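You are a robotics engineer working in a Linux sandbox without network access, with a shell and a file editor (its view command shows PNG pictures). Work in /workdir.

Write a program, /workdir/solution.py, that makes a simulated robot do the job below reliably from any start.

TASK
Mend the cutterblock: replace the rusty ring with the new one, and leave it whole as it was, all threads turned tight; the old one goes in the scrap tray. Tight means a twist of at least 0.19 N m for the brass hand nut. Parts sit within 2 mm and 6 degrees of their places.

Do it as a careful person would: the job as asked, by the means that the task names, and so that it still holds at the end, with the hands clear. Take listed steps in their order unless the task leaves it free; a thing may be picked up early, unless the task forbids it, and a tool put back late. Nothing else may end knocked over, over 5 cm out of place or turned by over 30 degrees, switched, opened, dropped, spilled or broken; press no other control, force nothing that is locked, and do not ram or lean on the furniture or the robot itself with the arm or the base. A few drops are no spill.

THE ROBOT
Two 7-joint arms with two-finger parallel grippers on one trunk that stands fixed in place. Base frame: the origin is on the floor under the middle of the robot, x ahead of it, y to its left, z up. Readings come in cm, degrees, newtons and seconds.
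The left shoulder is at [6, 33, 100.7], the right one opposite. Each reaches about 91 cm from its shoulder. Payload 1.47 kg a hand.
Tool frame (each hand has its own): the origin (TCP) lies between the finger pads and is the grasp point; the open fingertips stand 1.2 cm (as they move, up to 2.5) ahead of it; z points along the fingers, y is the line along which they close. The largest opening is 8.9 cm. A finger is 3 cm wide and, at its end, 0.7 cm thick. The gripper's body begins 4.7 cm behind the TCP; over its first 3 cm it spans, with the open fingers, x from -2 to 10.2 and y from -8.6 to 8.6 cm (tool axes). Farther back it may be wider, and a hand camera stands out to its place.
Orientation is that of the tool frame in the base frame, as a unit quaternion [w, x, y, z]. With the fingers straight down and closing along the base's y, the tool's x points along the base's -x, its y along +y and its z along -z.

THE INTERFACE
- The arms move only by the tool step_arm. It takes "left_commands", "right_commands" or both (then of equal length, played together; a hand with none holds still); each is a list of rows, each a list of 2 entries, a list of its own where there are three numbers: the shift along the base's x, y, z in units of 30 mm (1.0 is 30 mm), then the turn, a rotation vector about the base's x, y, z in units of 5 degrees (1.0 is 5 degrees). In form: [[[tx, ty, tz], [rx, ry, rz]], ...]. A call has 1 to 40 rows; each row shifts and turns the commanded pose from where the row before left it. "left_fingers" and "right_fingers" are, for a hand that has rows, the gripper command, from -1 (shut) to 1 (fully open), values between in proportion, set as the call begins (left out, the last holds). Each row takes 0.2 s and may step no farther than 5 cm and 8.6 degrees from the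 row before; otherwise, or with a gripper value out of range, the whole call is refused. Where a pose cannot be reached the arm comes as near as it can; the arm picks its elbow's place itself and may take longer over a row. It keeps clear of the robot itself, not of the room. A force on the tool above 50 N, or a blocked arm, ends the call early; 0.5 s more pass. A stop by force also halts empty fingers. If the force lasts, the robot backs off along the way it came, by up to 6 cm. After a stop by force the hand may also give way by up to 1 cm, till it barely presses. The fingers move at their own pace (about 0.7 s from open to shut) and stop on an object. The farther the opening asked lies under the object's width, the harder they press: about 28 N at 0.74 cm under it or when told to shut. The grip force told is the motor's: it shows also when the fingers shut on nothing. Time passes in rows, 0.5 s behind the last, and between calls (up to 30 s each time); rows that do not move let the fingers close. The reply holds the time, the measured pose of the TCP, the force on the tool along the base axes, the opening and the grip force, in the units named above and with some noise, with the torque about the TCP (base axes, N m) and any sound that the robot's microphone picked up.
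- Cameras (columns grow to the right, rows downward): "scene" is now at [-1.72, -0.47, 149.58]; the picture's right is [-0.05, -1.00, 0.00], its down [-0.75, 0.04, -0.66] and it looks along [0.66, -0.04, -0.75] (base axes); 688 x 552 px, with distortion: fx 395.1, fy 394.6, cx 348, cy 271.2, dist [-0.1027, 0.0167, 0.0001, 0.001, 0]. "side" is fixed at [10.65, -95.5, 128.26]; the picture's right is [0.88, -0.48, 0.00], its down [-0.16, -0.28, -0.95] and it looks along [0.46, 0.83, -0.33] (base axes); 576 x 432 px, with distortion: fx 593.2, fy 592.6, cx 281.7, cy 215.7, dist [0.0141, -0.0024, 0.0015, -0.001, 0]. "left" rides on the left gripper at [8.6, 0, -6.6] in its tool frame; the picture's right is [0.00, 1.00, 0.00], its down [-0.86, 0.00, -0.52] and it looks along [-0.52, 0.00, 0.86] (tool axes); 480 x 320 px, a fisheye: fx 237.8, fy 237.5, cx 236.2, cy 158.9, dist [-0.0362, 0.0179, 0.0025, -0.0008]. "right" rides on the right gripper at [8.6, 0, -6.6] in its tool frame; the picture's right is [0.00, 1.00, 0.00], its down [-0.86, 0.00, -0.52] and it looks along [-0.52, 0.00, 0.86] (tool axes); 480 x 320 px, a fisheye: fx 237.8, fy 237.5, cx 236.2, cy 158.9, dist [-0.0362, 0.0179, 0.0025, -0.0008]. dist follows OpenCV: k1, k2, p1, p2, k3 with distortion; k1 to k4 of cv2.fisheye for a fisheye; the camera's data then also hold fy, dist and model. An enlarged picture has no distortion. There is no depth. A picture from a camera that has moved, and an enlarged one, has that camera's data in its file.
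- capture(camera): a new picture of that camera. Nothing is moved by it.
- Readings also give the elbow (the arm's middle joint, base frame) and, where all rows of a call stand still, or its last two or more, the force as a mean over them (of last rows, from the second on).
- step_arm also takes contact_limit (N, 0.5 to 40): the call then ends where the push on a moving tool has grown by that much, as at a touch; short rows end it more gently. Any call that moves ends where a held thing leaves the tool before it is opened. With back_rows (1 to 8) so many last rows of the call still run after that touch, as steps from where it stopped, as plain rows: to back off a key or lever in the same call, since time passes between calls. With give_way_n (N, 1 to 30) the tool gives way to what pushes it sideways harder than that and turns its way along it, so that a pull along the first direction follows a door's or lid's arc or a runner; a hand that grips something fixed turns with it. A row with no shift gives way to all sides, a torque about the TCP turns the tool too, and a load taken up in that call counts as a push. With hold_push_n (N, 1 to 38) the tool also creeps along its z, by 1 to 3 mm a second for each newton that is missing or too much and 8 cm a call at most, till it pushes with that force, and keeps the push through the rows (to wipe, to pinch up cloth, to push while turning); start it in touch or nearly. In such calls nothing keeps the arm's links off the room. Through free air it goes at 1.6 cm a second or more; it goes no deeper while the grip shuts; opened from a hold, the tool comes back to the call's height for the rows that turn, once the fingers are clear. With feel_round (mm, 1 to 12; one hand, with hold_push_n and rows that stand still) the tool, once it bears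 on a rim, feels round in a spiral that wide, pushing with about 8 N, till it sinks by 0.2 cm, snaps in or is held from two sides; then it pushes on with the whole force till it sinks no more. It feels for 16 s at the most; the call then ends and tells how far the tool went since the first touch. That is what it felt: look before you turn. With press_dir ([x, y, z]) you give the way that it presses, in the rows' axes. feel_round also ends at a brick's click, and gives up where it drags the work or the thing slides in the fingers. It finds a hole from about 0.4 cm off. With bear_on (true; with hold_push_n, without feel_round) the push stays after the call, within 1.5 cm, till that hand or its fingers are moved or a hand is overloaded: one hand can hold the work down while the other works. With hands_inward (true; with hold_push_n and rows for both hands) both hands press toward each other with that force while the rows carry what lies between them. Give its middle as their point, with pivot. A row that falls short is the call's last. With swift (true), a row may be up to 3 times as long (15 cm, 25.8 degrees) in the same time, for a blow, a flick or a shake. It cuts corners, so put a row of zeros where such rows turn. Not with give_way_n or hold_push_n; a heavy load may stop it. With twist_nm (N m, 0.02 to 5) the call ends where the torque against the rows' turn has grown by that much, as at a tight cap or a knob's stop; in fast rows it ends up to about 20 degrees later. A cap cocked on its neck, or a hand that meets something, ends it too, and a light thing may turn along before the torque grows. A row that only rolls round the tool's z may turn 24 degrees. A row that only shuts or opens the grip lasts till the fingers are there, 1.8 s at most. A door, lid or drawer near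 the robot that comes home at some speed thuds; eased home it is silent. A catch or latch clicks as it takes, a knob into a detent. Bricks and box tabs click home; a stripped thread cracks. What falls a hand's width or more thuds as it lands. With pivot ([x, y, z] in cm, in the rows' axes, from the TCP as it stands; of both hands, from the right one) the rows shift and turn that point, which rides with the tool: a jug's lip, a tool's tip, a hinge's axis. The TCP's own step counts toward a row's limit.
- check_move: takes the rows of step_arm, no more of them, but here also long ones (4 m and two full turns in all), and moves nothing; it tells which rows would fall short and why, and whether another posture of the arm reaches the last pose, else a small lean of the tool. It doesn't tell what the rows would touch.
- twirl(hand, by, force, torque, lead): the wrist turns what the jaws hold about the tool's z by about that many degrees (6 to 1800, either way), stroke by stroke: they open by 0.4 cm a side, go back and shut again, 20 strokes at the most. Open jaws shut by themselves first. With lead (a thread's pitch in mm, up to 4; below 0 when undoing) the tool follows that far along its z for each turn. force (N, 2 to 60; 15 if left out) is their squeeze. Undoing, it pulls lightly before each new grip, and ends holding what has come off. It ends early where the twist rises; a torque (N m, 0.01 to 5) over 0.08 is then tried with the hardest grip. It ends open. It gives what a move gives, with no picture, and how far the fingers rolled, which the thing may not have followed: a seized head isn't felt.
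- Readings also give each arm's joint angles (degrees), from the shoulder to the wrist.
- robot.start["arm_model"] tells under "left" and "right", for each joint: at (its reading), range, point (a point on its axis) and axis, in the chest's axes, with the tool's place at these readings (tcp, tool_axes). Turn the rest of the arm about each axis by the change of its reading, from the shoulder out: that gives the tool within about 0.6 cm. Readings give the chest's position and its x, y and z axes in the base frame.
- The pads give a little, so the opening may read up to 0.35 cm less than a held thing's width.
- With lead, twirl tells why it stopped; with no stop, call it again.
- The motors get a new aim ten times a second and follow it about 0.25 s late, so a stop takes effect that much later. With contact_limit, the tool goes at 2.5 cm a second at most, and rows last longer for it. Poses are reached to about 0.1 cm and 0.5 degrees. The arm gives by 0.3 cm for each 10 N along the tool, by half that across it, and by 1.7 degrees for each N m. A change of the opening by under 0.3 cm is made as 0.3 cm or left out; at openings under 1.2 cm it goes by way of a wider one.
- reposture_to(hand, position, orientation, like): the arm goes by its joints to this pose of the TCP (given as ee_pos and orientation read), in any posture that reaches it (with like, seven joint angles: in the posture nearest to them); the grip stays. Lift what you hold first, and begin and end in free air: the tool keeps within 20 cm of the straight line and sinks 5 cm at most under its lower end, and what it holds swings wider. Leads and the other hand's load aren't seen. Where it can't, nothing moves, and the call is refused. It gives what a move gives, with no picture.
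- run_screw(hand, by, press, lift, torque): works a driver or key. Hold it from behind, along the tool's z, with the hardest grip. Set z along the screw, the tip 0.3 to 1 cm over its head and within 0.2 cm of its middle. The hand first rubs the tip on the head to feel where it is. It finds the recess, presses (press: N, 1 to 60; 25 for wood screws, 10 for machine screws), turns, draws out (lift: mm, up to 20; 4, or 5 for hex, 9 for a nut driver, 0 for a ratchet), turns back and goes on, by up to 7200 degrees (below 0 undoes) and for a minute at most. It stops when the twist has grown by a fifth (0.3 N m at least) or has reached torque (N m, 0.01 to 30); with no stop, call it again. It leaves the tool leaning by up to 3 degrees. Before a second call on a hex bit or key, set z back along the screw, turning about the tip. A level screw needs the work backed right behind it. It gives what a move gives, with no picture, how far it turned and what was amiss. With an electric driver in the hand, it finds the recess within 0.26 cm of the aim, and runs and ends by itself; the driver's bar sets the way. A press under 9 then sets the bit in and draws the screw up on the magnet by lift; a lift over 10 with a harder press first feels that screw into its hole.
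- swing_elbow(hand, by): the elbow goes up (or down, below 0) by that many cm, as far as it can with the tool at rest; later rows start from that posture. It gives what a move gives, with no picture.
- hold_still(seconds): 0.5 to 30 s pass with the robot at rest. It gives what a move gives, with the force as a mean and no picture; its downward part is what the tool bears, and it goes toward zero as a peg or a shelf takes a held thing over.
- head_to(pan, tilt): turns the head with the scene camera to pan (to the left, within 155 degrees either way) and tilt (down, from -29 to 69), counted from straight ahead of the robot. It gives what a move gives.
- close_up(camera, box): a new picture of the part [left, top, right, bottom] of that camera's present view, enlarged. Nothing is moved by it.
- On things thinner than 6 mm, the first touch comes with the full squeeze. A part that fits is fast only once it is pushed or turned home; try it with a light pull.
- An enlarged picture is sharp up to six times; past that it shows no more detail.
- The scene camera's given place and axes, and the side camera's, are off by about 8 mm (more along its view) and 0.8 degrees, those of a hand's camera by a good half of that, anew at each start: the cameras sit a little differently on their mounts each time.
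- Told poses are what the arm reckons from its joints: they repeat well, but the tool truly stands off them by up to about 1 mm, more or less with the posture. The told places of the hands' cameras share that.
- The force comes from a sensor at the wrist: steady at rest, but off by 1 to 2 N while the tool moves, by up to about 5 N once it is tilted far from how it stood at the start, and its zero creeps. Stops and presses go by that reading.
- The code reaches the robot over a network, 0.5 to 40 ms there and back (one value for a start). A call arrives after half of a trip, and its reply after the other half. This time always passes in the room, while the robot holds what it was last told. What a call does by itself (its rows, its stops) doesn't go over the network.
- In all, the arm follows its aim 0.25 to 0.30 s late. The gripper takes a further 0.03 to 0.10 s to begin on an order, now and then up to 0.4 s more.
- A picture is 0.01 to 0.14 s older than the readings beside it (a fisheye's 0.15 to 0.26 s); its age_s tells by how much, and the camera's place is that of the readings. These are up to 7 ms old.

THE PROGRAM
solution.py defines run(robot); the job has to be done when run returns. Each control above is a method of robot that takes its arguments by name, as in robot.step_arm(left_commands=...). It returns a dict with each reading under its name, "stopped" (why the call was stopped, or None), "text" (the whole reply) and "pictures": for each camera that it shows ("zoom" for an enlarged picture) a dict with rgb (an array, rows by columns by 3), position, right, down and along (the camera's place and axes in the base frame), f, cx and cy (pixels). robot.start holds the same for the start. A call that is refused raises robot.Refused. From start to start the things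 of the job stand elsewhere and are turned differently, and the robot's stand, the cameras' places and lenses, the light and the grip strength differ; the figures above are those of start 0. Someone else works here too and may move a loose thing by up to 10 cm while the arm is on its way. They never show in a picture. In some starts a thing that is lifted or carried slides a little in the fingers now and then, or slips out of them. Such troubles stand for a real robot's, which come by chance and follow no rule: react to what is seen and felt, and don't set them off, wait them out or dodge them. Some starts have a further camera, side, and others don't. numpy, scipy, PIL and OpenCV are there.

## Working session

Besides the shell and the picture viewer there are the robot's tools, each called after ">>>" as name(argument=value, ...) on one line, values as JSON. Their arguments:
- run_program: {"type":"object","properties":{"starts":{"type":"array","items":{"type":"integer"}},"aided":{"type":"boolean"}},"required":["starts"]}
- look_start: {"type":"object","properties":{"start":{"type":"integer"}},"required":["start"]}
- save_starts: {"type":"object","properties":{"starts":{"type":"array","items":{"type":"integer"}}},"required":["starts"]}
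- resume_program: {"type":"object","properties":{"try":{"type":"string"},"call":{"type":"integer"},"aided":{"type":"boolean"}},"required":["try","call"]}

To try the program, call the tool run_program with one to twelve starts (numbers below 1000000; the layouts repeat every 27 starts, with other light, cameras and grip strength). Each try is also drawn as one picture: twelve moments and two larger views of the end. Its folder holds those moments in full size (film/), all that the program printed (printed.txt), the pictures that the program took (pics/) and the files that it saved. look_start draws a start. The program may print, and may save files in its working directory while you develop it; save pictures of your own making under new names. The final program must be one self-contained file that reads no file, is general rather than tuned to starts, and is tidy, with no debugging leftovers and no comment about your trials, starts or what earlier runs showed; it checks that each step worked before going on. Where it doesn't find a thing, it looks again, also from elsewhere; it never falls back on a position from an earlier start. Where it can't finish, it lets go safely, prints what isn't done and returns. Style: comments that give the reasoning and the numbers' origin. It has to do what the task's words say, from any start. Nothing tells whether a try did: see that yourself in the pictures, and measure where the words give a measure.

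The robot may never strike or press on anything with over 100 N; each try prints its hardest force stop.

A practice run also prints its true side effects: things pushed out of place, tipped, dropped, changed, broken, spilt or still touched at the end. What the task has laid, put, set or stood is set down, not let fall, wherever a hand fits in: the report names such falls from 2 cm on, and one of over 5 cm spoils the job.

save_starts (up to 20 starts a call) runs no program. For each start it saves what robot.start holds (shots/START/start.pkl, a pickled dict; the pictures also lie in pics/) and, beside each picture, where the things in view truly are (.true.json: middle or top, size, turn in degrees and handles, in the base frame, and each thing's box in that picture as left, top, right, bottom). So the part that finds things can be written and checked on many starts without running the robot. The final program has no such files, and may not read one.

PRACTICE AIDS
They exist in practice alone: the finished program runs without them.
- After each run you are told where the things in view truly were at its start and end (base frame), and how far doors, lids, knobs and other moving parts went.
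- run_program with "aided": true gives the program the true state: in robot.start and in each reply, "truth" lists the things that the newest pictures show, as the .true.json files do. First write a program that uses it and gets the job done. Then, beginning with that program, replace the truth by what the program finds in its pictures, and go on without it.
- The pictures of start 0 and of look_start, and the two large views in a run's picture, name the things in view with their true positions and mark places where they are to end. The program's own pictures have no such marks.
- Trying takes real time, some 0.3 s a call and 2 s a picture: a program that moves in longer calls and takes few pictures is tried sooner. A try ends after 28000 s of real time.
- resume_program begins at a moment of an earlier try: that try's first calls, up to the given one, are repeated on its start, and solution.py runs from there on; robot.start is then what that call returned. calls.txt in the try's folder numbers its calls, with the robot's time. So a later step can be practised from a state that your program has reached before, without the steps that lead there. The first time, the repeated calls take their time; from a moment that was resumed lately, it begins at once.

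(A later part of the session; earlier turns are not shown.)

>>> run_program(starts=[3,10,16,12,21,25,9,22,2,14], aided=true)

```text
start 3: the program crashed; ended at 30 s after 34 calls; force stops 0; side effects: none; picture: runs/013_start3/film.png
truly, at the start (base frame, cm): ring middle [74.5, 27.0, 77.1], turned -70.0 degrees; ring middle [74.5, 27.0, 78.5], turned -50.0 degrees; ring middle [74.5, 27.0, 79.9], turned -30.0 degrees; ring middle [74.5, 27.0, 81.3], turned -10.0 degrees; ring middle [60.5, 10.8, 74.9], turned 100.0 degrees; ring middle [74.5, 27.0, 84.1], turned 30.0 degrees; top collar middle [74.5, 27.0, 85.2], turned 50.0 degrees; guide bearing middle [74.5, 27.0, 86.5], turned -90.0 degrees; brass hand nut middle [74.5, 27.0, 88.1], turned -90.0 degrees; rusty ring middle [74.5, 27.0, 82.7], turned 10.0 degrees; scrap tray top [77.3, -3.0, 74.4], turned -110.0 degrees; scrap tray middle [77.3, -3.0, 75.2], turned -110.0 degrees
truly, at the end (base frame, cm): ring middle [74.5, 27.0, 77.1], turned -70.0 degrees; ring middle [74.5, 27.0, 78.5], turned -50.0 degrees; ring middle [74.5, 27.0, 79.9], turned -30.0 degrees; ring middle [74.5, 27.0, 81.3], turned -10.0 degrees; ring middle [60.5, 10.8, 74.9], turned 100.0 degrees; ring middle [74.5, 27.0, 84.1], turned 30.0 degrees; top collar middle [74.5, 27.0, 85.2], turned 50.0 degrees; guide bearing middle [74.5, 27.0, 86.5], turned -90.0 degrees; brass hand nut middle [74.5, 27.0, 88.1], turned -90.0 degrees; rusty ring middle [74.5, 27.0, 82.7], turned 10.0 degrees; scrap tray top [77.3, -3.0, 74.4], turned -110.0 degrees; scrap tray middle [77.3, -3.0, 75.2], turned -110.0 degrees; setting stand middle [74.5, 27.0, 81.2], turned -90.0 degrees; grooved post middle [63.5,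 -45.5, 82.3], turned -90.0 degrees; grooved post middle [63.5, -50.5, 82.3], turned 0.0 degrees
7.0, 78.5], 'size': [5.7, 5.7, 1.8], 'yaw': -50.0, 'tilt': 0, 'foot_top_z': [77.6, 79.4]}, {'name': 'ring', 'centre': [74.5, 27.0, 79.9], 'size': [5.7, 5.7, 1.8], 'yaw': -30.0, 'tilt': 0, 'foot_top_z': [79.0, 80.8]}, {'name': 'ring', 'centre': [74.5, 27.0, 81.3], 'size': [5.7, 5.7, 1.8], 'yaw': -10.0, 'tilt': 0, 'foot_top_z': [80.4, 82.2]}, {'name': 'ring', 'centre': [60.5, 10.8, 74.9], 'size': [5.7, 5.7, 1.8], 'yaw': 100.0, 'tilt': 0, 'foot_top_z': [74.0, 75.8]}, {'name': 'ring', 'centre': [74.5, 27.0, 84.1], 'size': [5.7, 5.7, 1.8], 'yaw': 30.0, 'tilt': 0, 'foot_top_z': [83.2, 85.0]}, {'name': 'top collar', 'centre': [74.5, 27.0, 85.2], 'size': [4.9, 4.9, 1.2], 'yaw': 50.0, 'tilt': 0, 'foot_top_z': [84.6, 85.8]}, {'name': 'guide bearing', 'centre': [74.5, 27.0, 86.5], 'size': [4.6, 4.6, 1.4], 'yaw': -90.0, 'tilt': 0, 'foot_top_z': [85.8, 87.2]}, {'name': 'brass hand nut', 'centre': [74.5, 27.0, 88.1], 'size': [4.1, 4.1, 1.7], 'yaw': -90.0, 'tilt': 0, 'foot_top_z': [87.3, 89.0]}, {'name': 'rusty ring', 'centre': [74.5, 27.0, 82.7], 'size': [5.7, 5.7, 1.8], 'yaw': 10.0, 'tilt': 0, 'foot_top_z': [81.8, 83.6]}, {'name': 'scrap tray', 'top': [77.3, -3.0, 74.4], 'size': [12.4, 10.4], 'yaw': -110.0}, {'name': 'setting stand', 'centre': [74.5, 27.0, 81.2], 'size': [13.0, 13.0, 14.4], 'yaw': -90.0, 'tilt': 0, 'foot_top_z': [74.0, 88.4]}, {'name': 'scrap tray', 'centre': [77.3, -3.0, 75.2], 'size': [13.0, 11.0, 2.5], 'yaw': -110.0, 'tilt': 0, 'foot_top_z': [74.0, 76.5]}, {'name': 'grooved post', 'centre': [63.5, -45.5, 82.3], 'size': [1.6, 1.6, 15.2], 'yaw': -90.0, 'tilt': 0, 'foot_top_z': [74.7, 89.9]}, {'name': 'grooved post', 'centre': [63.5, -50.5, 82.3], 'size': [1.6, 1.6, 15.2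], 'yaw': 0.0, 'tilt': 0, 'foot_top_z': [74.7, 89.9]}], 'pictures': {}}
Traceback (most recent call last):
  File "solution.py", line 103, in run
    save(f'g{w}',robot.close_up(camera='side',box=[u-160,v-120,u+160,v+120])['pictures']['zoom'],L.last)
                 ~~~~~~~~~~~~~~^^^^^^^^^^^^^^^^^^^^^^^^^^^^^^^^^^^^^^^^^^^^^
Refused: -23.087810242836014 is not a number from 0 to 432

start 10: the program ran to its end; ended at 30 s after 39 calls; force stops 0; side effects: none; picture: runs/013_start10/film.png
truly, at the start (base frame, cm): ring middle [69.5, 22.0, 77.1], turned -70.0 degrees; ring middle [69.5, 22.0, 78.5], turned -50.0 degrees; ring middle [69.5, 22.0, 79.9], turned -30.0 degrees; ring middle [69.5, 22.0, 81.3], turned -10.0 degrees; ring middle [82.1, 8.6, 74.9], turned -108.0 degrees; ring middle [69.5, 22.0, 84.1], turned 30.0 degrees; top collar middle [69.5, 22.0, 85.2], turned 50.0 degrees; guide bearing middle [69.5, 22.0, 86.5], turned -90.0 degrees; brass hand nut middle [69.5, 22.0, 88.1], turned -90.0 degrees; rusty ring middle [69.5, 22.0, 82.7], turned 10.0 degrees; scrap tray top [66.3, 2.9, 74.4], turned -99.0 degrees
truly, at the end (base frame, cm): ring middle [69.5, 22.0, 77.1], turned -70.0 degrees; ring middle [69.5, 22.0, 78.5], turned -50.0 degrees; ring middle [69.5, 22.0, 79.9], turned -30.0 degrees; ring middle [69.5, 22.0, 81.3], turned -10.0 degrees; ring middle [82.1, 8.6, 74.9], turned -108.0 degrees; ring middle [69.5, 22.0, 84.1], turned 30.0 degrees; top collar middle [69.5, 22.0, 85.2], turned 50.0 degrees; guide bearing middle [69.5, 22.0, 86.5], turned -90.0 degrees; brass hand nut middle [69.5, 22.0, 88.1], turned -90.0 degrees; rusty ring middle [69.5, 22.0, 82.7], turned 10.0 degrees; scrap tray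 top [66.3, 2.9, 74.4], turned -99.0 degrees; scrap tray middle [66.3, 2.9, 75.2], turned -99.0 degrees; setting stand middle [69.5, 22.0, 81.2], turned -90.0 degrees; grooved post middle [58.5, -50.5, 82.3], turned -90.0 degrees; grooved post middle [58.5, -55.5, 82.3], turned 0.0 degrees; grooved post middle [58.5, -60.5, 82.3], turned 90.0 degrees
er); short by 6.9 cm and 0.0 degrees; no clear posture reaches the last pose from here; it does with the tool turned by [-3.0, -30.0, 0.0] degrees about the base axes)', 'left hand would fall short': 'row 2 (row 2: joint 1 at its end (1 is at the shoulder); short by 6.9 cm and 0.0 degrees; no clear posture reaches the last pose from here; it does with the tool turned by [-3.0, -30.0, 0.0] degrees about the base axes)', 'truth': [{'name': 'ring', 'centre': [69.5, 22.0, 77.1], 'size': [5.7, 5.7, 1.8], 'yaw': -70.0, 'tilt': 0, 'foot_top_z': [76.2, 78.0]}, {'name': 'ring', 'centre': [69.5, 22.0, 78.5], 'size': [5.7, 5.7, 1.8], 'yaw': -50.0, 'tilt': 0, 'foot_top_z': [77.6, 79.4]}, {'name': 'ring', 'centre': [69.5, 22.0, 79.9], 'size': [5.7, 5.7, 1.8], 'yaw': -30.0, 'tilt': 0, 'foot_top_z': [79.0, 80.8]}, {'name': 'ring', 'centre': [69.5, 22.0, 81.3], 'size': [5.7, 5.7, 1.8], 'yaw': -10.0, 'tilt': 0, 'foot_top_z': [80.4, 82.2]}, {'name': 'ring', 'centre': [82.1, 8.6, 74.9], 'size': [5.7, 5.7, 1.8], 'yaw': -108.0, 'tilt': 0, 'foot_top_z': [74.0, 75.8]}, {'name': 'ring', 'centre': [69.5, 22.0, 84.1], 'size': [5.7, 5.7, 1.8], 'yaw': 30.0, 'tilt': 0, 'foot_top_z': [83.2, 85.0]}, {'name': 'top collar', 'centre': [69.5, 22.0, 85.2], 'size': [4.9, 4.9, 1.2], 'yaw': 50.0, 'tilt': 0, 'foot_top_z': [84.6, 85.8]}, {'name': 'guide bearing', 'centre': [69.5, 22.0, 86.5], 'size': [4.6, 4.6, 1.4], 'yaw': -90.0, 'tilt': 0, 'foot_top_z': [85.8, 87.2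]}, {'name': 'brass hand nut', 'centre': [69.5, 22.0, 88.1], 'size': [4.1, 4.1, 1.7], 'yaw': -90.0, 'tilt': 0, 'foot_top_z': [87.3, 89.0]}, {'name': 'rusty ring', 'centre': [69.5, 22.0, 82.7], 'size': [5.7, 5.7, 1.8], 'yaw': 10.0, 'tilt': 0, 'foot_top_z': [81.8, 83.6]}, {'name': 'scrap tray', 'top': [66.3, 2.9, 74.4], 'size': [12.4, 10.4], 'yaw': -99.0}, {'name': 'setting stand', 'centre': [69.5, 22.0, 81.2], 'size': [13.0, 13.0, 14.4], 'yaw': -90.0, 'tilt': 0, 'foot_top_z': [74.0, 88.4]}, {'name': 'scrap tray', 'centre': [66.3, 2.9, 75.2], 'size': [13.0, 11.0, 2.5], 'yaw': -99.0, 'tilt': 0, 'foot_top_z': [74.0, 76.5]}, {'name': 'grooved post', 'centre': [58.5, -50.5, 82.3], 'size': [1.6, 1.6, 15.2], 'yaw': -90.0, 'tilt': 0, 'foot_top_z': [74.7, 89.9]}, {'name': 'grooved post', 'centre': [58.5, -55.5, 82.3], 'size': [1.6, 1.6, 15.2], 'yaw': 0.0, 'tilt': 0, 'foot_top_z': [74.7, 89.9]}, {'name': 'grooved post', 'centre': [58.5, -60.5, 82.3], 'size': [1.6, 1.6, 15.2], 'yaw': 90.0, 'tilt': 0, 'foot_top_z': [74.7, 89.9]}], 'pictures': {}}

start 16: the program crashed; ended at 28 s after 34 calls; force stops 0; side effects: none; picture: runs/013_start16/film.png
truly, at the start (base frame, cm): ring middle [69.5, 7.0, 77.1], turned -70.0 degrees; ring middle [69.5, 7.0, 78.5], turned -50.0 degrees; ring middle [69.5, 7.0, 79.9], turned -30.0 degrees; ring middle [69.5, 7.0, 81.3], turned -10.0 degrees; ring middle [75.8, -6.1, 74.9], turned 172.0 degrees; ring middle [69.5, 7.0, 84.1], turned 30.0 degrees; top collar middle [69.5, 7.0, 85.2], turned 50.0 degrees; guide bearing middle [69.5, 7.0, 86.5], turned -90.0 degrees; brass hand nut middle [69.5, 7.0, 88.1], turned -90.0 degrees; rusty ring middle [69.5, 7.0, 82.7], turned 10.0 degrees; scrap tray top [60.5,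 -12.7, 74.4], turned -165.0 degrees; scrap tray middle [60.5, -12.7, 75.2], turned -165.0 degrees; setting stand middle [69.5, 7.0, 81.2], turned -90.0 degrees
truly, at the end (base frame, cm): ring middle [69.5, 7.0, 77.1], turned -70.0 degrees; ring middle [69.5, 7.0, 78.5], turned -50.0 degrees; ring middle [69.5, 7.0, 79.9], turned -30.0 degrees; ring middle [69.5, 7.0, 81.3], turned -10.0 degrees; ring middle [75.8, -6.1, 74.9], turned 172.0 degrees; ring middle [69.5, 7.0, 84.1], turned 30.0 degrees; top collar middle [69.5, 7.0, 85.2], turned 50.0 degrees; guide bearing middle [69.5, 7.0, 86.5], turned -90.0 degrees; brass hand nut middle [69.5, 7.0, 88.1], turned -90.0 degrees; rusty ring middle [69.5, 7.0, 82.7], turned 10.0 degrees; scrap tray top [60.5, -12.7, 74.4], turned -165.0 degrees; scrap tray middle [60.5, -12.7, 75.2], turned -165.0 degrees; setting stand middle [69.5, 7.0, 81.2], turned -90.0 degrees; leaflet middle [94.5, -9.1, 87.3], turned -99.0 degrees
, 'centre': [69.5, 7.0, 77.1], 'size': [5.7, 5.7, 1.8], 'yaw': -70.0, 'tilt': 0, 'foot_top_z': [76.2, 78.0]}, {'name': 'ring', 'centre': [69.5, 7.0, 78.5], 'size': [5.7, 5.7, 1.8], 'yaw': -50.0, 'tilt': 0, 'foot_top_z': [77.6, 79.4]}, {'name': 'ring', 'centre': [69.5, 7.0, 79.9], 'size': [5.7, 5.7, 1.8], 'yaw': -30.0, 'tilt': 0, 'foot_top_z': [79.0, 80.8]}, {'name': 'ring', 'centre': [69.5, 7.0, 81.3], 'size': [5.7, 5.7, 1.8], 'yaw': -10.0, 'tilt': 0, 'foot_top_z': [80.4, 82.2]}, {'name': 'ring', 'centre': [75.8, -6.1, 74.9], 'size': [5.7, 5.7, 1.8], 'yaw': 172.0, 'tilt': 0, 'foot_top_z': [74.0, 75.8]}, {'name': 'ring', 'centre': [69.5, 7.0, 84.1], 'size': [5.7, 5.7, 1.8], 'yaw': 30.0, 'tilt': 0, 'foot_top_z': [83.2, 85.0]}, {'name': 'top collar', 'centre': [69.5, 7.0, 85.2], 'size': [4.9, 4.9,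 1.2], 'yaw': 50.0, 'tilt': 0, 'foot_top_z': [84.6, 85.8]}, {'name': 'guide bearing', 'centre': [69.5, 7.0, 86.5], 'size': [4.6, 4.6, 1.4], 'yaw': -90.0, 'tilt': 0, 'foot_top_z': [85.8, 87.2]}, {'name': 'brass hand nut', 'centre': [69.5, 7.0, 88.1], 'size': [4.1, 4.1, 1.7], 'yaw': -90.0, 'tilt': 0, 'foot_top_z': [87.3, 89.0]}, {'name': 'rusty ring', 'centre': [69.5, 7.0, 82.7], 'size': [5.7, 5.7, 1.8], 'yaw': 10.0, 'tilt': 0, 'foot_top_z': [81.8, 83.6]}, {'name': 'scrap tray', 'top': [60.5, -12.7, 74.4], 'size': [12.4, 10.4], 'yaw': -165.0}, {'name': 'setting stand', 'centre': [69.5, 7.0, 81.2], 'size': [13.0, 13.0, 14.4], 'yaw': -90.0, 'tilt': 0, 'foot_top_z': [74.0, 88.4]}, {'name': 'scrap tray', 'centre': [60.5, -12.7, 75.2], 'size': [13.0, 11.0, 2.5], 'yaw': -165.0, 'tilt': 0, 'foot_top_z': [74.0, 76.5]}, {'name': 'leaflet', 'centre': [94.5, -9.1, 87.3], 'size': [42.0, 19.3, 26.5], 'yaw': -99.0, 'tilt': 0, 'foot_top_z': [74.0, 100.5]}], 'pictures': {}}
Traceback (most recent call last):
  File "solution.py", line 103, in run
    save(f'g{w}',robot.close_up(camera='side',box=[u-160,v-120,u+160,v+120])['pictures']['zoom'],L.last)
                 ~~~~~~~~~~~~~~^^^^^^^^^^^^^^^^^^^^^^^^^^^^^^^^^^^^^^^^^^^^^
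Refused: -53.62834314426257 is not a number from 0 to 432

start 12: the program ran to its end; ended at 35 s after 39 calls; force stops 0; side effects: none; picture: runs/013_start12/film.png
truly, at the start (base frame, cm): ring middle [69.5, 27.0, 77.1], turned -70.0 degrees; ring middle [69.5, 27.0, 78.5], turned -50.0 degrees; ring middle [69.5, 27.0, 79.9], turned -30.0 degrees; ring middle [69.5, 27.0, 81.3], turned -10.0 degrees; ring middle [55.5, 21.5, 74.9], turned -46.0 degrees; ring middle [69.5, 27.0, 84.1], turned 30.0 degrees; top collar middle [69.5, 27.0, 85.2], turned 50.0 degrees; guide bearing middle [69.5, 27.0, 86.5], turned -90.0 degrees; brass hand nut middle [69.5, 27.0, 88.1], turned -90.0 degrees; rusty ring middle [69.5, 27.0, 82.7], turned 10.0 degrees; scrap tray top [64.9, -2.0, 74.4], turned -69.0 degrees; setting stand middle [69.5, 27.0, 81.2], turned -90.0 degrees
truly, at the end (base frame, cm): ring middle [69.5, 27.0, 77.1], turned -70.0 degrees; ring middle [69.5, 27.0, 78.5], turned -50.0 degrees; ring middle [69.5, 27.0, 79.9], turned -30.0 degrees; ring middle [69.5, 27.0, 81.3], turned -10.0 degrees; ring middle [55.5, 21.5, 74.9], turned -46.0 degrees; ring middle [69.5, 27.0, 84.1], turned 30.0 degrees; top collar middle [69.5, 27.0, 85.2], turned 50.0 degrees; guide bearing middle [69.5, 27.0, 86.5], turned -90.0 degrees; brass hand nut middle [69.5, 27.0, 88.1], turned -90.0 degrees; rusty ring middle [69.5, 27.0, 82.7], turned 10.0 degrees; scrap tray top [64.9, -2.0, 74.4], turned -69.0 degrees; scrap tray middle [64.9, -2.0, 75.2], turned -69.0 degrees; setting stand middle [69.5, 27.0, 81.2], turned -90.0 degrees; grooved post middle [58.5, -45.5, 82.3], turned -90.0 degrees; grooved post middle [58.5, -50.5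, 82.3], turned 0.0 degrees; grooved post middle [58.5, -55.5, 82.3], turned 90.0 degrees
: the arm is stretched; short by 5.0 cm and 0.0 degrees; no clear posture reaches the last pose from here; it does with the tool turned by [-3.0, -30.0, 0.0] degrees about the base axes)', 'left hand would fall short': 'row 2 (row 2: the arm is stretched; short by 5.0 cm and 0.0 degrees; no clear posture reaches the last pose from here; it does with the tool turned by [-3.0, -30.0, 0.0] degrees about the base axes)', 'truth': [{'name': 'ring', 'centre': [69.5, 27.0, 77.1], 'size': [5.7, 5.7, 1.8], 'yaw': -70.0, 'tilt': 0, 'foot_top_z': [76.2, 78.0]}, {'name': 'ring', 'centre': [69.5, 27.0, 78.5], 'size': [5.7, 5.7, 1.8], 'yaw': -50.0, 'tilt': 0, 'foot_top_z': [77.6, 79.4]}, {'name': 'ring', 'centre': [69.5, 27.0, 79.9], 'size': [5.7, 5.7, 1.8], 'yaw': -30.0, 'tilt': 0, 'foot_top_z': [79.0, 80.8]}, {'name': 'ring', 'centre': [69.5, 27.0, 81.3], 'size': [5.7, 5.7, 1.8], 'yaw': -10.0, 'tilt': 0, 'foot_top_z': [80.4, 82.2]}, {'name': 'ring', 'centre': [55.5, 21.5, 74.9], 'size': [5.7, 5.7, 1.8], 'yaw': -46.0, 'tilt': 0, 'foot_top_z': [74.0, 75.8]}, {'name': 'ring', 'centre': [69.5, 27.0, 84.1], 'size': [5.7, 5.7, 1.8], 'yaw': 30.0, 'tilt': 0, 'foot_top_z': [83.2, 85.0]}, {'name': 'top collar', 'centre': [69.5, 27.0, 85.2], 'size': [4.9, 4.9, 1.2], 'yaw': 50.0, 'tilt': 0, 'foot_top_z': [84.6, 85.8]}, {'name': 'guide bearing', 'centre': [69.5, 27.0, 86.5], 'size': [4.6, 4.6, 1.4], 'yaw': -90.0, 'tilt': 0, 'foot_top_z': [85.8, 87.2]}, {'name': 'brass hand nut', 'centre': [69.5, 27.0, 88.1], 'size': [4.1, 4.1, 1.7], 'yaw': -90.0, 'tilt': 0, 'foot_top_z': [87.3, 89.0]}, {'name': 'rusty ring', 'centre': [69.5, 27.0, 82.7], 'size': [5.7, 5.7, 1.8], 'yaw': 10.0, 'tilt': 0, 'foot_top_z': [81.8,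 83.6]}, {'name': 'scrap tray', 'top': [64.9, -2.0, 74.4], 'size': [12.4, 10.4], 'yaw': -69.0}, {'name': 'setting stand', 'centre': [69.5, 27.0, 81.2], 'size': [13.0, 13.0, 14.4], 'yaw': -90.0, 'tilt': 0, 'foot_top_z': [74.0, 88.4]}, {'name': 'scrap tray', 'centre': [64.9, -2.0, 75.2], 'size': [13.0, 11.0, 2.5], 'yaw': -69.0, 'tilt': 0, 'foot_top_z': [74.0, 76.5]}, {'name': 'grooved post', 'centre': [58.5, -45.5, 82.3], 'size': [1.6, 1.6, 15.2], 'yaw': -90.0, 'tilt': 0, 'foot_top_z': [74.7, 89.9]}, {'name': 'grooved post', 'centre': [58.5, -50.5, 82.3], 'size': [1.6, 1.6, 15.2], 'yaw': 0.0, 'tilt': 0, 'foot_top_z': [74.7, 89.9]}, {'name': 'grooved post', 'centre': [58.5, -55.5, 82.3], 'size': [1.6, 1.6, 15.2], 'yaw': 90.0, 'tilt': 0, 'foot_top_z': [74.7, 89.9]}], 'pictures': {}}

start 21: the program crashed; ended at 28 s after 34 calls; force stops 0; side effects: none; picture: runs/013_start21/film.png
truly, at the start (base frame, cm): ring middle [69.5, 22.0, 77.1], turned -70.0 degrees; ring middle [69.5, 22.0, 78.5], turned -50.0 degrees; ring middle [69.5, 22.0, 79.9], turned -30.0 degrees; ring middle [69.5, 22.0, 81.3], turned -10.0 degrees; ring middle [55.7, -1.5, 74.9], turned -89.0 degrees; ring middle [69.5, 22.0, 84.1], turned 30.0 degrees; top collar middle [69.5, 22.0, 85.2], turned 50.0 degrees; guide bearing middle [69.5, 22.0, 86.5], turned -90.0 degrees; brass hand nut middle [69.5, 22.0, 88.1], turned -90.0 degrees; rusty ring middle [69.5, 22.0, 82.7], turned 10.0 degrees; scrap tray top [69.2, 0.2, 74.4], turned -17.0 degrees; scrap tray middle [69.2, 0.2, 75.2], turned -17.0 degrees; setting stand middle [69.5, 22.0, 81.2], turned -90.0 degrees
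truly, at the end (base frame, cm): ring middle [69.5, 22.0, 77.1], turned -70.0 degrees; ring middle [69.5, 22.0, 78.5], turned -50.0 degrees; ring middle [69.5, 22.0, 79.9], turned -30.0 degrees; ring middle [69.5, 22.0, 81.3], turned -10.0 degrees; ring middle [55.7, -1.5, 74.9], turned -89.0 degrees; ring middle [69.5, 22.0, 84.1], turned 30.0 degrees; top collar middle [69.5, 22.0, 85.2], turned 50.0 degrees; guide bearing middle [69.5, 22.0, 86.5], turned -90.0 degrees; brass hand nut middle [69.5, 22.0, 88.1], turned -90.0 degrees; rusty ring middle [69.5, 22.0, 82.7], turned 10.0 degrees; scrap tray top [69.2, 0.2, 74.4], turned -17.0 degrees; scrap tray middle [69.2, 0.2, 75.2], turned -17.0 degrees; setting stand middle [69.5, 22.0, 81.2], turned -90.0 degrees; grooved post middle [58.5, -50.5, 82.3], turned -90.0 degrees; grooved post middle [58.5, -55.5, 82.3], turned 0.0 degrees; grooved post middle [58.5, -60.5, 82.3], turned 90.0 degrees
0, 79.9], 'size': [5.7, 5.7, 1.8], 'yaw': -30.0, 'tilt': 0, 'foot_top_z': [79.0, 80.8]}, {'name': 'ring', 'centre': [69.5, 22.0, 81.3], 'size': [5.7, 5.7, 1.8], 'yaw': -10.0, 'tilt': 0, 'foot_top_z': [80.4, 82.2]}, {'name': 'ring', 'centre': [55.7, -1.5, 74.9], 'size': [5.7, 5.7, 1.8], 'yaw': -89.0, 'tilt': 0, 'foot_top_z': [74.0, 75.8]}, {'name': 'ring', 'centre': [69.5, 22.0, 84.1], 'size': [5.7, 5.7, 1.8], 'yaw': 30.0, 'tilt': 0, 'foot_top_z': [83.2, 85.0]}, {'name': 'top collar', 'centre': [69.5, 22.0, 85.2], 'size': [4.9, 4.9, 1.2], 'yaw': 50.0, 'tilt': 0, 'foot_top_z': [84.6, 85.8]}, {'name': 'guide bearing', 'centre': [69.5, 22.0, 86.5], 'size': [4.6, 4.6, 1.4], 'yaw': -90.0, 'tilt': 0, 'foot_top_z': [85.8, 87.2]}, {'name': 'brass hand nut', 'centre': [69.5, 22.0, 88.1], 'size': [4.1, 4.1, 1.7], 'yaw': -90.0, 'tilt':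 0, 'foot_top_z': [87.3, 89.0]}, {'name': 'rusty ring', 'centre': [69.5, 22.0, 82.7], 'size': [5.7, 5.7, 1.8], 'yaw': 10.0, 'tilt': 0, 'foot_top_z': [81.8, 83.6]}, {'name': 'scrap tray', 'top': [69.2, 0.2, 74.4], 'size': [12.4, 10.4], 'yaw': -17.0}, {'name': 'setting stand', 'centre': [69.5, 22.0, 81.2], 'size': [13.0, 13.0, 14.4], 'yaw': -90.0, 'tilt': 0, 'foot_top_z': [74.0, 88.4]}, {'name': 'scrap tray', 'centre': [69.2, 0.2, 75.2], 'size': [13.0, 11.0, 2.5], 'yaw': -17.0, 'tilt': 0, 'foot_top_z': [74.0, 76.5]}, {'name': 'grooved post', 'centre': [58.5, -50.5, 82.3], 'size': [1.6, 1.6, 15.2], 'yaw': -90.0, 'tilt': 0, 'foot_top_z': [74.7, 89.9]}, {'name': 'grooved post', 'centre': [58.5, -55.5, 82.3], 'size': [1.6, 1.6, 15.2], 'yaw': 0.0, 'tilt': 0, 'foot_top_z': [74.7, 89.9]}, {'name': 'leaflet', 'centre': [96.3, 17.5, 87.3], 'size': [42.0, 19.3, 26.5], 'yaw': -96.0, 'tilt': 0, 'foot_top_z': [74.0, 100.5]}], 'pictures': {}}
Traceback (most recent call last):
  File "solution.py", line 103, in run
    save(f'g{w}',robot.close_up(camera='side',box=[u-160,v-120,u+160,v+120])['pictures']['zoom'],L.last)
                 ~~~~~~~~~~~~~~^^^^^^^^^^^^^^^^^^^^^^^^^^^^^^^^^^^^^^^^^^^^^
Refused: -7.636117271482036 is not a number from 0 to 432

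start 25: the program crashed; ended at 30 s after 34 calls; force stops 0; side effects: none; picture: runs/013_start25/film.png
truly, at the start (base frame, cm): ring middle [74.5, 22.0, 77.1], turned -70.0 degrees; ring middle [74.5, 22.0, 78.5], turned -50.0 degrees; ring middle [74.5, 22.0, 79.9], turned -30.0 degrees; ring middle [74.5, 22.0, 81.3], turned -10.0 degrees; ring middle [70.7, 6.6, 74.9], turned 125.0 degrees; ring middle [74.5, 22.0, 84.1], turned 30.0 degrees; top collar middle [74.5, 22.0, 85.2], turned 50.0 degrees; guide bearing middle [74.5, 22.0, 86.5], turned -90.0 degrees; brass hand nut middle [74.5, 22.0, 88.1], turned -90.0 degrees; rusty ring middle [74.5, 22.0, 82.7], turned 10.0 degrees; scrap tray top [81.3, -8.2, 74.4], turned -83.0 degrees
truly, at the end (base frame, cm): ring middle [74.5, 22.0, 77.1], turned -70.0 degrees; ring middle [74.5, 22.0, 78.5], turned -50.0 degrees; ring middle [74.5, 22.0, 79.9], turned -30.0 degrees; ring middle [74.5, 22.0, 81.3], turned -10.0 degrees; ring middle [70.7, 6.6, 74.9], turned 125.0 degrees; ring middle [74.5, 22.0, 84.1], turned 30.0 degrees; top collar middle [74.5, 22.0, 85.2], turned 50.0 degrees; guide bearing middle [74.5, 22.0, 86.5], turned -90.0 degrees; brass hand nut middle [74.5, 22.0, 88.1], turned -90.0 degrees; rusty ring middle [74.5, 22.0, 82.7], turned 10.0 degrees; scrap tray top [81.3, -8.2, 74.4], turned -83.0 degrees; scrap tray middle [81.3, -8.2, 75.2], turned -83.0 degrees; setting stand middle [74.5, 22.0, 81.2], turned -90.0 degrees; grooved post middle [63.5, -50.5, 82.3], turned -90.0 degrees
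': [74.5, 22.0, 77.1], 'size': [5.7, 5.7, 1.8], 'yaw': -70.0, 'tilt': 0, 'foot_top_z': [76.2, 78.0]}, {'name': 'ring', 'centre': [74.5, 22.0, 78.5], 'size': [5.7, 5.7, 1.8], 'yaw': -50.0, 'tilt': 0, 'foot_top_z': [77.6, 79.4]}, {'name': 'ring', 'centre': [74.5, 22.0, 79.9], 'size': [5.7, 5.7, 1.8], 'yaw': -30.0, 'tilt': 0, 'foot_top_z': [79.0, 80.8]}, {'name': 'ring', 'centre': [74.5, 22.0, 81.3], 'size': [5.7, 5.7, 1.8], 'yaw': -10.0, 'tilt': 0, 'foot_top_z': [80.4, 82.2]}, {'name': 'ring', 'centre': [70.7, 6.6, 74.9], 'size': [5.7, 5.7, 1.8], 'yaw': 125.0, 'tilt': 0, 'foot_top_z': [74.0, 75.8]}, {'name': 'ring', 'centre': [74.5, 22.0, 84.1], 'size': [5.7, 5.7, 1.8], 'yaw': 30.0, 'tilt': 0, 'foot_top_z': [83.2, 85.0]}, {'name': 'top collar', 'centre': [74.5, 22.0, 85.2], 'size': [4.9, 4.9, 1.2], 'yaw': 50.0, 'tilt': 0, 'foot_top_z': [84.6, 85.8]}, {'name': 'guide bearing', 'centre': [74.5, 22.0, 86.5], 'size': [4.6, 4.6, 1.4], 'yaw': -90.0, 'tilt': 0, 'foot_top_z': [85.8, 87.2]}, {'name': 'brass hand nut', 'centre': [74.5, 22.0, 88.1], 'size': [4.1, 4.1, 1.7], 'yaw': -90.0, 'tilt': 0, 'foot_top_z': [87.3, 89.0]}, {'name': 'rusty ring', 'centre': [74.5, 22.0, 82.7], 'size': [5.7, 5.7, 1.8], 'yaw': 10.0, 'tilt': 0, 'foot_top_z': [81.8, 83.6]}, {'name': 'scrap tray', 'top': [81.3, -8.2, 74.4], 'size': [12.4, 10.4], 'yaw': -83.0}, {'name': 'setting stand', 'centre': [74.5, 22.0, 81.2], 'size': [13.0, 13.0, 14.4], 'yaw': -90.0, 'tilt': 0, 'foot_top_z': [74.0, 88.4]}, {'name': 'scrap tray', 'centre': [81.3, -8.2, 75.2], 'size': [13.0, 11.0, 2.5], 'yaw': -83.0, 'tilt': 0, 'foot_top_z': [74.0, 76.5]}, {'name': 'grooved post', 'centre': [63.5, -50.5, 82.3], 'size': [1.6, 1.6, 15.2], 'yaw': -90.0, 'tilt': 0, 'foot_top_z': [74.7, 89.9]}], 'pictures': {}}
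Traceback (most recent call last):
  File "solution.py", line 103, in run
    save(f'g{w}',robot.close_up(camera='side',box=[u-160,v-120,u+160,v+120])['pictures']['zoom'],L.last)
                 ~~~~~~~~~~~~~~^^^^^^^^^^^^^^^^^^^^^^^^^^^^^^^^^^^^^^^^^^^^^
Refused: -27.476080303614182 is not a number from 0 to 432

start 9: the program crashed; ended at 32 s after 34 calls; force stops 0; side effects: none; picture: runs/013_start9/film.png
truly, at the start (base frame, cm): ring middle [69.5, 7.0, 77.1], turned -70.0 degrees; ring middle [69.5, 7.0, 78.5], turned -50.0 degrees; ring middle [69.5, 7.0, 79.9], turned -30.0 degrees; ring middle [69.5, 7.0, 81.3], turned -10.0 degrees; ring middle [62.9, -7.0, 74.9], turned 66.0 degrees; ring middle [69.5, 7.0, 84.1], turned 30.0 degrees; top collar middle [69.5, 7.0, 85.2], turned 50.0 degrees; guide bearing middle [69.5, 7.0, 86.5], turned -90.0 degrees; brass hand nut middle [69.5, 7.0, 88.1], turned -90.0 degrees; rusty ring middle [69.5, 7.0, 82.7], turned 10.0 degrees; scrap tray top [69.8, -22.8, 74.4], turned -65.0 degrees
truly, at the end (base frame, cm): ring middle [69.5, 7.0, 77.1], turned -70.0 degrees; ring middle [69.5, 7.0, 78.5], turned -50.0 degrees; ring middle [69.5, 7.0, 79.9], turned -30.0 degrees; ring middle [69.5, 7.0, 81.3], turned -10.0 degrees; ring middle [62.9, -7.0, 74.9], turned 66.0 degrees; ring middle [69.5, 7.0, 84.1], turned 30.0 degrees; top collar middle [69.5, 7.0, 85.2], turned 50.0 degrees; guide bearing middle [69.5, 7.0, 86.5], turned -90.0 degrees; brass hand nut middle [69.5, 7.0, 88.1], turned -90.0 degrees; rusty ring middle [69.5, 7.0, 82.7], turned 10.0 degrees; scrap tray top [69.8, -22.8, 74.4], turned -65.0 degrees; setting stand middle [69.5, 7.0, 81.2], turned -90.0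 degrees; scrap tray middle [69.8, -22.8, 75.2], turned -65.0 degrees; leaflet middle [93.5, -3.2, 87.3], turned -86.0 degrees
ng', 'centre': [69.5, 7.0, 77.1], 'size': [5.7, 5.7, 1.8], 'yaw': -70.0, 'tilt': 0, 'foot_top_z': [76.2, 78.0]}, {'name': 'ring', 'centre': [69.5, 7.0, 78.5], 'size': [5.7, 5.7, 1.8], 'yaw': -50.0, 'tilt': 0, 'foot_top_z': [77.6, 79.4]}, {'name': 'ring', 'centre': [69.5, 7.0, 79.9], 'size': [5.7, 5.7, 1.8], 'yaw': -30.0, 'tilt': 0, 'foot_top_z': [79.0, 80.8]}, {'name': 'ring', 'centre': [69.5, 7.0, 81.3], 'size': [5.7, 5.7, 1.8], 'yaw': -10.0, 'tilt': 0, 'foot_top_z': [80.4, 82.2]}, {'name': 'ring', 'centre': [62.9, -7.0, 74.9], 'size': [5.7, 5.7, 1.8], 'yaw': 66.0, 'tilt': 0, 'foot_top_z': [74.0, 75.8]}, {'name': 'ring', 'centre': [69.5, 7.0, 84.1], 'size': [5.7, 5.7, 1.8], 'yaw': 30.0, 'tilt': 0, 'foot_top_z': [83.2, 85.0]}, {'name': 'top collar', 'centre': [69.5, 7.0, 85.2], 'size': [4.9, 4.9, 1.2], 'yaw': 50.0, 'tilt': 0, 'foot_top_z': [84.6, 85.8]}, {'name': 'guide bearing', 'centre': [69.5, 7.0, 86.5], 'size': [4.6, 4.6, 1.4], 'yaw': -90.0, 'tilt': 0, 'foot_top_z': [85.8, 87.2]}, {'name': 'brass hand nut', 'centre': [69.5, 7.0, 88.1], 'size': [4.1, 4.1, 1.7], 'yaw': -90.0, 'tilt': 0, 'foot_top_z': [87.3, 89.0]}, {'name': 'rusty ring', 'centre': [69.5, 7.0, 82.7], 'size': [5.7, 5.7, 1.8], 'yaw': 10.0, 'tilt': 0, 'foot_top_z': [81.8, 83.6]}, {'name': 'scrap tray', 'top': [69.8, -22.8, 74.4], 'size': [12.4, 10.4], 'yaw': -65.0}, {'name': 'setting stand', 'centre': [69.5, 7.0, 81.2], 'size': [13.0, 13.0, 14.4], 'yaw': -90.0, 'tilt': 0, 'foot_top_z': [74.0, 88.4]}, {'name': 'scrap tray', 'centre': [69.8, -22.8, 75.2], 'size': [13.0, 11.0, 2.5], 'yaw': -65.0, 'tilt': 0, 'foot_top_z': [74.0, 76.5]}, {'name': 'leaflet', 'centre': [93.5, -3.2, 87.3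], 'size': [42.0, 19.3, 26.5], 'yaw': -86.0, 'tilt': 0, 'foot_top_z': [74.0, 100.5]}], 'pictures': {}}
Traceback (most recent call last):
  File "solution.py", line 103, in run
    save(f'g{w}',robot.close_up(camera='side',box=[u-160,v-120,u+160,v+120])['pictures']['zoom'],L.last)
                 ~~~~~~~~~~~~~~^^^^^^^^^^^^^^^^^^^^^^^^^^^^^^^^^^^^^^^^^^^^^
Refused: -49.69460322483951 is not a number from 0 to 432

start 22: the program crashed; ended at 29 s after 34 calls; force stops 0; side effects: none; picture: runs/013_start22/film.png
truly, at the start (base frame, cm): ring middle [69.5, 22.0, 77.1], turned -70.0 degrees; ring middle [69.5, 22.0, 78.5], turned -50.0 degrees; ring middle [69.5, 22.0, 79.9], turned -30.0 degrees; ring middle [69.5, 22.0, 81.3], turned -10.0 degrees; ring middle [69.8, 6.3, 74.9], turned 73.0 degrees; ring middle [69.5, 22.0, 84.1], turned 30.0 degrees; top collar middle [69.5, 22.0, 85.2], turned 50.0 degrees; guide bearing middle [69.5, 22.0, 86.5], turned -90.0 degrees; brass hand nut middle [69.5, 22.0, 88.1], turned -90.0 degrees; rusty ring middle [69.5, 22.0, 82.7], turned 10.0 degrees; scrap tray top [57.9, -5.4, 74.4], turned -101.0 degrees; scrap tray middle [57.9, -5.4, 75.2], turned -101.0 degrees
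truly, at the end (base frame, cm): ring middle [69.5, 22.0, 77.1], turned -70.0 degrees; ring middle [69.5, 22.0, 78.5], turned -50.0 degrees; ring middle [69.5, 22.0, 79.9], turned -30.0 degrees; ring middle [69.5, 22.0, 81.3], turned -10.0 degrees; ring middle [69.8, 6.3, 74.9], turned 73.0 degrees; ring middle [69.5, 22.0, 84.1], turned 30.0 degrees; top collar middle [69.5, 22.0, 85.2], turned 50.0 degrees; guide bearing middle [69.5, 22.0, 86.5], turned -90.0 degrees; brass hand nut middle [69.5, 22.0, 88.1], turned -90.0 degrees; rusty ring middle [69.5, 22.0, 82.7], turned 10.0 degrees; scrap tray top [57.9, -5.4, 74.4], turned -101.0 degrees; scrap tray middle [57.9, -5.4, 75.2], turned -101.0 degrees; setting stand middle [69.5, 22.0, 81.2], turned -90.0 degrees; grooved post middle [58.5, -50.5, 82.3], turned -90.0 degrees; grooved post middle [58.5, -55.5, 82.3], turned 0.0 degrees; grooved post middle [58.5, -60.5, 82.3], turned 90.0 degrees
 79.9], 'size': [5.7, 5.7, 1.8], 'yaw': -30.0, 'tilt': 0, 'foot_top_z': [79.0, 80.8]}, {'name': 'ring', 'centre': [69.5, 22.0, 81.3], 'size': [5.7, 5.7, 1.8], 'yaw': -10.0, 'tilt': 0, 'foot_top_z': [80.4, 82.2]}, {'name': 'ring', 'centre': [69.8, 6.3, 74.9], 'size': [5.7, 5.7, 1.8], 'yaw': 73.0, 'tilt': 0, 'foot_top_z': [74.0, 75.8]}, {'name': 'ring', 'centre': [69.5, 22.0, 84.1], 'size': [5.7, 5.7, 1.8], 'yaw': 30.0, 'tilt': 0, 'foot_top_z': [83.2, 85.0]}, {'name': 'top collar', 'centre': [69.5, 22.0, 85.2], 'size': [4.9, 4.9, 1.2], 'yaw': 50.0, 'tilt': 0, 'foot_top_z': [84.6, 85.8]}, {'name': 'guide bearing', 'centre': [69.5, 22.0, 86.5], 'size': [4.6, 4.6, 1.4], 'yaw': -90.0, 'tilt': 0, 'foot_top_z': [85.8, 87.2]}, {'name': 'brass hand nut', 'centre': [69.5, 22.0, 88.1], 'size': [4.1, 4.1, 1.7], 'yaw': -90.0, 'tilt':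 0, 'foot_top_z': [87.3, 89.0]}, {'name': 'rusty ring', 'centre': [69.5, 22.0, 82.7], 'size': [5.7, 5.7, 1.8], 'yaw': 10.0, 'tilt': 0, 'foot_top_z': [81.8, 83.6]}, {'name': 'scrap tray', 'top': [57.9, -5.4, 74.4], 'size': [12.4, 10.4], 'yaw': -101.0}, {'name': 'setting stand', 'centre': [69.5, 22.0, 81.2], 'size': [13.0, 13.0, 14.4], 'yaw': -90.0, 'tilt': 0, 'foot_top_z': [74.0, 88.4]}, {'name': 'scrap tray', 'centre': [57.9, -5.4, 75.2], 'size': [13.0, 11.0, 2.5], 'yaw': -101.0, 'tilt': 0, 'foot_top_z': [74.0, 76.5]}, {'name': 'grooved post', 'centre': [58.5, -50.5, 82.3], 'size': [1.6, 1.6, 15.2], 'yaw': -90.0, 'tilt': 0, 'foot_top_z': [74.7, 89.9]}, {'name': 'grooved post', 'centre': [58.5, -55.5, 82.3], 'size': [1.6, 1.6, 15.2], 'yaw': 0.0, 'tilt': 0, 'foot_top_z': [74.7, 89.9]}, {'name': 'leaflet', 'centre': [96.1, 11.7, 87.3], 'size': [42.0, 19.3, 26.5], 'yaw': -77.0, 'tilt': 0, 'foot_top_z': [74.0, 100.5]}], 'pictures': {}}
Traceback (most recent call last):
  File "solution.py", line 103, in run
    save(f'g{w}',robot.close_up(camera='side',box=[u-160,v-120,u+160,v+120])['pictures']['zoom'],L.last)
                 ~~~~~~~~~~~~~~^^^^^^^^^^^^^^^^^^^^^^^^^^^^^^^^^^^^^^^^^^^^^
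Refused: -21.52927251923164 is not a number from 0 to 432

start 2: the program crashed; ended at 28 s after 34 calls; force stops 0; side effects: none; picture: runs/013_start2/film.png
truly, at the start (base frame, cm): ring middle [69.5, 12.0, 77.1], turned -70.0 degrees; ring middle [69.5, 12.0, 78.5], turned -50.0 degrees; ring middle [69.5, 12.0, 79.9], turned -30.0 degrees; ring middle [69.5, 12.0, 81.3], turned -10.0 degrees; ring middle [55.3, 2.1, 74.9], turned -127.0 degrees; ring middle [69.5, 12.0, 84.1], turned 30.0 degrees; top collar middle [69.5, 12.0, 85.2], turned 50.0 degrees; guide bearing middle [69.5, 12.0, 86.5], turned -90.0 degrees; brass hand nut middle [69.5, 12.0, 88.1], turned -90.0 degrees; rusty ring middle [69.5, 12.0, 82.7], turned 10.0 degrees; scrap tray top [62.5, -14.2, 74.4], turned -127.0 degrees; scrap tray middle [62.5, -14.2, 75.2], turned -127.0 degrees
truly, at the end (base frame, cm): ring middle [69.5, 12.0, 77.1], turned -70.0 degrees; ring middle [69.5, 12.0, 78.5], turned -50.0 degrees; ring middle [69.5, 12.0, 79.9], turned -30.0 degrees; ring middle [69.5, 12.0, 81.3], turned -10.0 degrees; ring middle [55.3, 2.1, 74.9], turned -127.0 degrees; ring middle [69.5, 12.0, 84.1], turned 30.0 degrees; top collar middle [69.5, 12.0, 85.2], turned 50.0 degrees; guide bearing middle [69.5, 12.0, 86.5], turned -90.0 degrees; brass hand nut middle [69.5, 12.0, 88.1], turned -90.0 degrees; rusty ring middle [69.5, 12.0, 82.7], turned 10.0 degrees; scrap tray top [62.5, -14.2, 74.4], turned -127.0 degrees; scrap tray middle [62.5, -14.2, 75.2], turned -127.0 degrees; setting stand middle [69.5, 12.0, 81.2], turned -90.0 degrees; leaflet middle [94.2, 7.6, 87.3], turned -106.0 degrees; grooved post middle [58.5, -60.5, 82.3], turned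 -90.0 degrees
.0, 78.5], 'size': [5.7, 5.7, 1.8], 'yaw': -50.0, 'tilt': 0, 'foot_top_z': [77.6, 79.4]}, {'name': 'ring', 'centre': [69.5, 12.0, 79.9], 'size': [5.7, 5.7, 1.8], 'yaw': -30.0, 'tilt': 0, 'foot_top_z': [79.0, 80.8]}, {'name': 'ring', 'centre': [69.5, 12.0, 81.3], 'size': [5.7, 5.7, 1.8], 'yaw': -10.0, 'tilt': 0, 'foot_top_z': [80.4, 82.2]}, {'name': 'ring', 'centre': [55.3, 2.1, 74.9], 'size': [5.7, 5.7, 1.8], 'yaw': -127.0, 'tilt': 0, 'foot_top_z': [74.0, 75.8]}, {'name': 'ring', 'centre': [69.5, 12.0, 84.1], 'size': [5.7, 5.7, 1.8], 'yaw': 30.0, 'tilt': 0, 'foot_top_z': [83.2, 85.0]}, {'name': 'top collar', 'centre': [69.5, 12.0, 85.2], 'size': [4.9, 4.9, 1.2], 'yaw': 50.0, 'tilt': 0, 'foot_top_z': [84.6, 85.8]}, {'name': 'guide bearing', 'centre': [69.5, 12.0, 86.5], 'size': [4.6, 4.6, 1.4], 'yaw': -90.0, 'tilt': 0, 'foot_top_z': [85.8, 87.2]}, {'name': 'brass hand nut', 'centre': [69.5, 12.0, 88.1], 'size': [4.1, 4.1, 1.7], 'yaw': -90.0, 'tilt': 0, 'foot_top_z': [87.3, 89.0]}, {'name': 'rusty ring', 'centre': [69.5, 12.0, 82.7], 'size': [5.7, 5.7, 1.8], 'yaw': 10.0, 'tilt': 0, 'foot_top_z': [81.8, 83.6]}, {'name': 'scrap tray', 'top': [62.5, -14.2, 74.4], 'size': [12.4, 10.4], 'yaw': -127.0}, {'name': 'setting stand', 'centre': [69.5, 12.0, 81.2], 'size': [13.0, 13.0, 14.4], 'yaw': -90.0, 'tilt': 0, 'foot_top_z': [74.0, 88.4]}, {'name': 'scrap tray', 'centre': [62.5, -14.2, 75.2], 'size': [13.0, 11.0, 2.5], 'yaw': -127.0, 'tilt': 0, 'foot_top_z': [74.0, 76.5]}, {'name': 'leaflet', 'centre': [94.2, 7.6, 87.3], 'size': [42.0, 19.3, 26.5], 'yaw': -106.0, 'tilt': 0, 'foot_top_z': [74.0, 100.5]}, {'name': 'grooved post', 'centre': [58.5, -60.5, 82.3], 'size': [1.6, 1.6, 15.2], 'yaw': -90.0, 'tilt': 0, 'foot_top_z': [74.7, 89.9]}], 'pictures': {}}
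Traceback (most recent call last):
  File "solution.py", line 103, in run
    save(f'g{w}',robot.close_up(camera='side',box=[u-160,v-120,u+160,v+120])['pictures']['zoom'],L.last)
                 ~~~~~~~~~~~~~~^^^^^^^^^^^^^^^^^^^^^^^^^^^^^^^^^^^^^^^^^^^^^
Refused: -33.083475187330635 is not a number from 0 to 432

start 14: the program crashed; ended at 30 s after 34 calls; force stops 0; side effects: none; picture: runs/013_start14/film.png
truly, at the start (base frame, cm): ring middle [74.5, 22.0, 77.1], turned -70.0 degrees; ring middle [74.5, 22.0, 78.5], turned -50.0 degrees; ring middle [74.5, 22.0, 79.9], turned -30.0 degrees; ring middle [74.5, 22.0, 81.3], turned -10.0 degrees; ring middle [68.6, 7.6, 74.9], turned 164.0 degrees; ring middle [74.5, 22.0, 84.1], turned 30.0 degrees; top collar middle [74.5, 22.0, 85.2], turned 50.0 degrees; guide bearing middle [74.5, 22.0, 86.5], turned -90.0 degrees; brass hand nut middle [74.5, 22.0, 88.1], turned -90.0 degrees; rusty ring middle [74.5, 22.0, 82.7], turned 10.0 degrees; scrap tray top [74.9, -6.3, 74.4], turned -73.0 degrees; scrap tray middle [74.9, -6.3, 75.2], turned -73.0 degrees
truly, at the end (base frame, cm): ring middle [74.5, 22.0, 77.1], turned -70.0 degrees; ring middle [74.5, 22.0, 78.5], turned -50.0 degrees; ring middle [74.5, 22.0, 79.9], turned -30.0 degrees; ring middle [74.5, 22.0, 81.3], turned -10.0 degrees; ring middle [68.6, 7.6, 74.9], turned 164.0 degrees; ring middle [74.5, 22.0, 84.1], turned 30.0 degrees; top collar middle [74.5, 22.0, 85.2], turned 50.0 degrees; guide bearing middle [74.5, 22.0, 86.5], turned -90.0 degrees; brass hand nut middle [74.5, 22.0, 88.1], turned -90.0 degrees; rusty ring middle [74.5, 22.0, 82.7], turned 10.0 degrees; scrap tray top [74.9, -6.3, 74.4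], turned -73.0 degrees; scrap tray middle [74.9, -6.3, 75.2], turned -73.0 degrees; setting stand middle [74.5, 22.0, 81.2], turned -90.0 degrees; grooved post middle [63.5, -50.5, 82.3], turned -90.0 degrees
.5, 22.0, 78.5], 'size': [5.7, 5.7, 1.8], 'yaw': -50.0, 'tilt': 0, 'foot_top_z': [77.6, 79.4]}, {'name': 'ring', 'centre': [74.5, 22.0, 79.9], 'size': [5.7, 5.7, 1.8], 'yaw': -30.0, 'tilt': 0, 'foot_top_z': [79.0, 80.8]}, {'name': 'ring', 'centre': [74.5, 22.0, 81.3], 'size': [5.7, 5.7, 1.8], 'yaw': -10.0, 'tilt': 0, 'foot_top_z': [80.4, 82.2]}, {'name': 'ring', 'centre': [68.6, 7.6, 74.9], 'size': [5.7, 5.7, 1.8], 'yaw': 164.0, 'tilt': 0, 'foot_top_z': [74.0, 75.8]}, {'name': 'ring', 'centre': [74.5, 22.0, 84.1], 'size': [5.7, 5.7, 1.8], 'yaw': 30.0, 'tilt': 0, 'foot_top_z': [83.2, 85.0]}, {'name': 'top collar', 'centre': [74.5, 22.0, 85.2], 'size': [4.9, 4.9, 1.2], 'yaw': 50.0, 'tilt': 0, 'foot_top_z': [84.6, 85.8]}, {'name': 'guide bearing', 'centre': [74.5, 22.0, 86.5], 'size': [4.6, 4.6, 1.4], 'yaw': -90.0, 'tilt': 0, 'foot_top_z': [85.8, 87.2]}, {'name': 'brass hand nut', 'centre': [74.5, 22.0, 88.1], 'size': [4.1, 4.1, 1.7], 'yaw': -90.0, 'tilt': 0, 'foot_top_z': [87.3, 89.0]}, {'name': 'rusty ring', 'centre': [74.5, 22.0, 82.7], 'size': [5.7, 5.7, 1.8], 'yaw': 10.0, 'tilt': 0, 'foot_top_z': [81.8, 83.6]}, {'name': 'scrap tray', 'top': [74.9, -6.3, 74.4], 'size': [12.4, 10.4], 'yaw': -73.0}, {'name': 'setting stand', 'centre': [74.5, 22.0, 81.2], 'size': [13.0, 13.0, 14.4], 'yaw': -90.0, 'tilt': 0, 'foot_top_z': [74.0, 88.4]}, {'name': 'scrap tray', 'centre': [74.9, -6.3, 75.2], 'size': [13.0, 11.0, 2.5], 'yaw': -73.0, 'tilt': 0, 'foot_top_z': [74.0, 76.5]}, {'name': 'leaflet', 'centre': [96.8, 8.6, 87.3], 'size': [42.0, 19.3, 26.5], 'yaw': -84.0, 'tilt': 0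, 'foot_top_z': [74.0, 100.5]}, {'name': 'grooved post', 'centre': [63.5, -50.5, 82.3], 'size': [1.6, 1.6, 15.2], 'yaw': -90.0, 'tilt': 0, 'foot_top_z': [74.7, 89.9]}], 'pictures': {}}
Traceback (most recent call last):
  File "solution.py", line 103, in run
    save(f'g{w}',robot.close_up(camera='side',box=[u-160,v-120,u+160,v+120])['pictures']['zoom'],L.last)
                 ~~~~~~~~~~~~~~^^^^^^^^^^^^^^^^^^^^^^^^^^^^^^^^^^^^^^^^^^^^^
Refused: -18.070040907866215 is not a number from 0 to 432
```

```bash
ls /workdir/runs
```

```text
003_start0
004_start0
005_start0
006_start0
007_start0
008_start0
009_start0
010_start0
011_start10
011_start12
011_start16
011_start21
011_start25
011_start3
012_start16
012_start9
013_start10
013_start12
013_start14
013_start16
013_start2
013_start21
013_start22
013_start25
013_start3
013_start9
```

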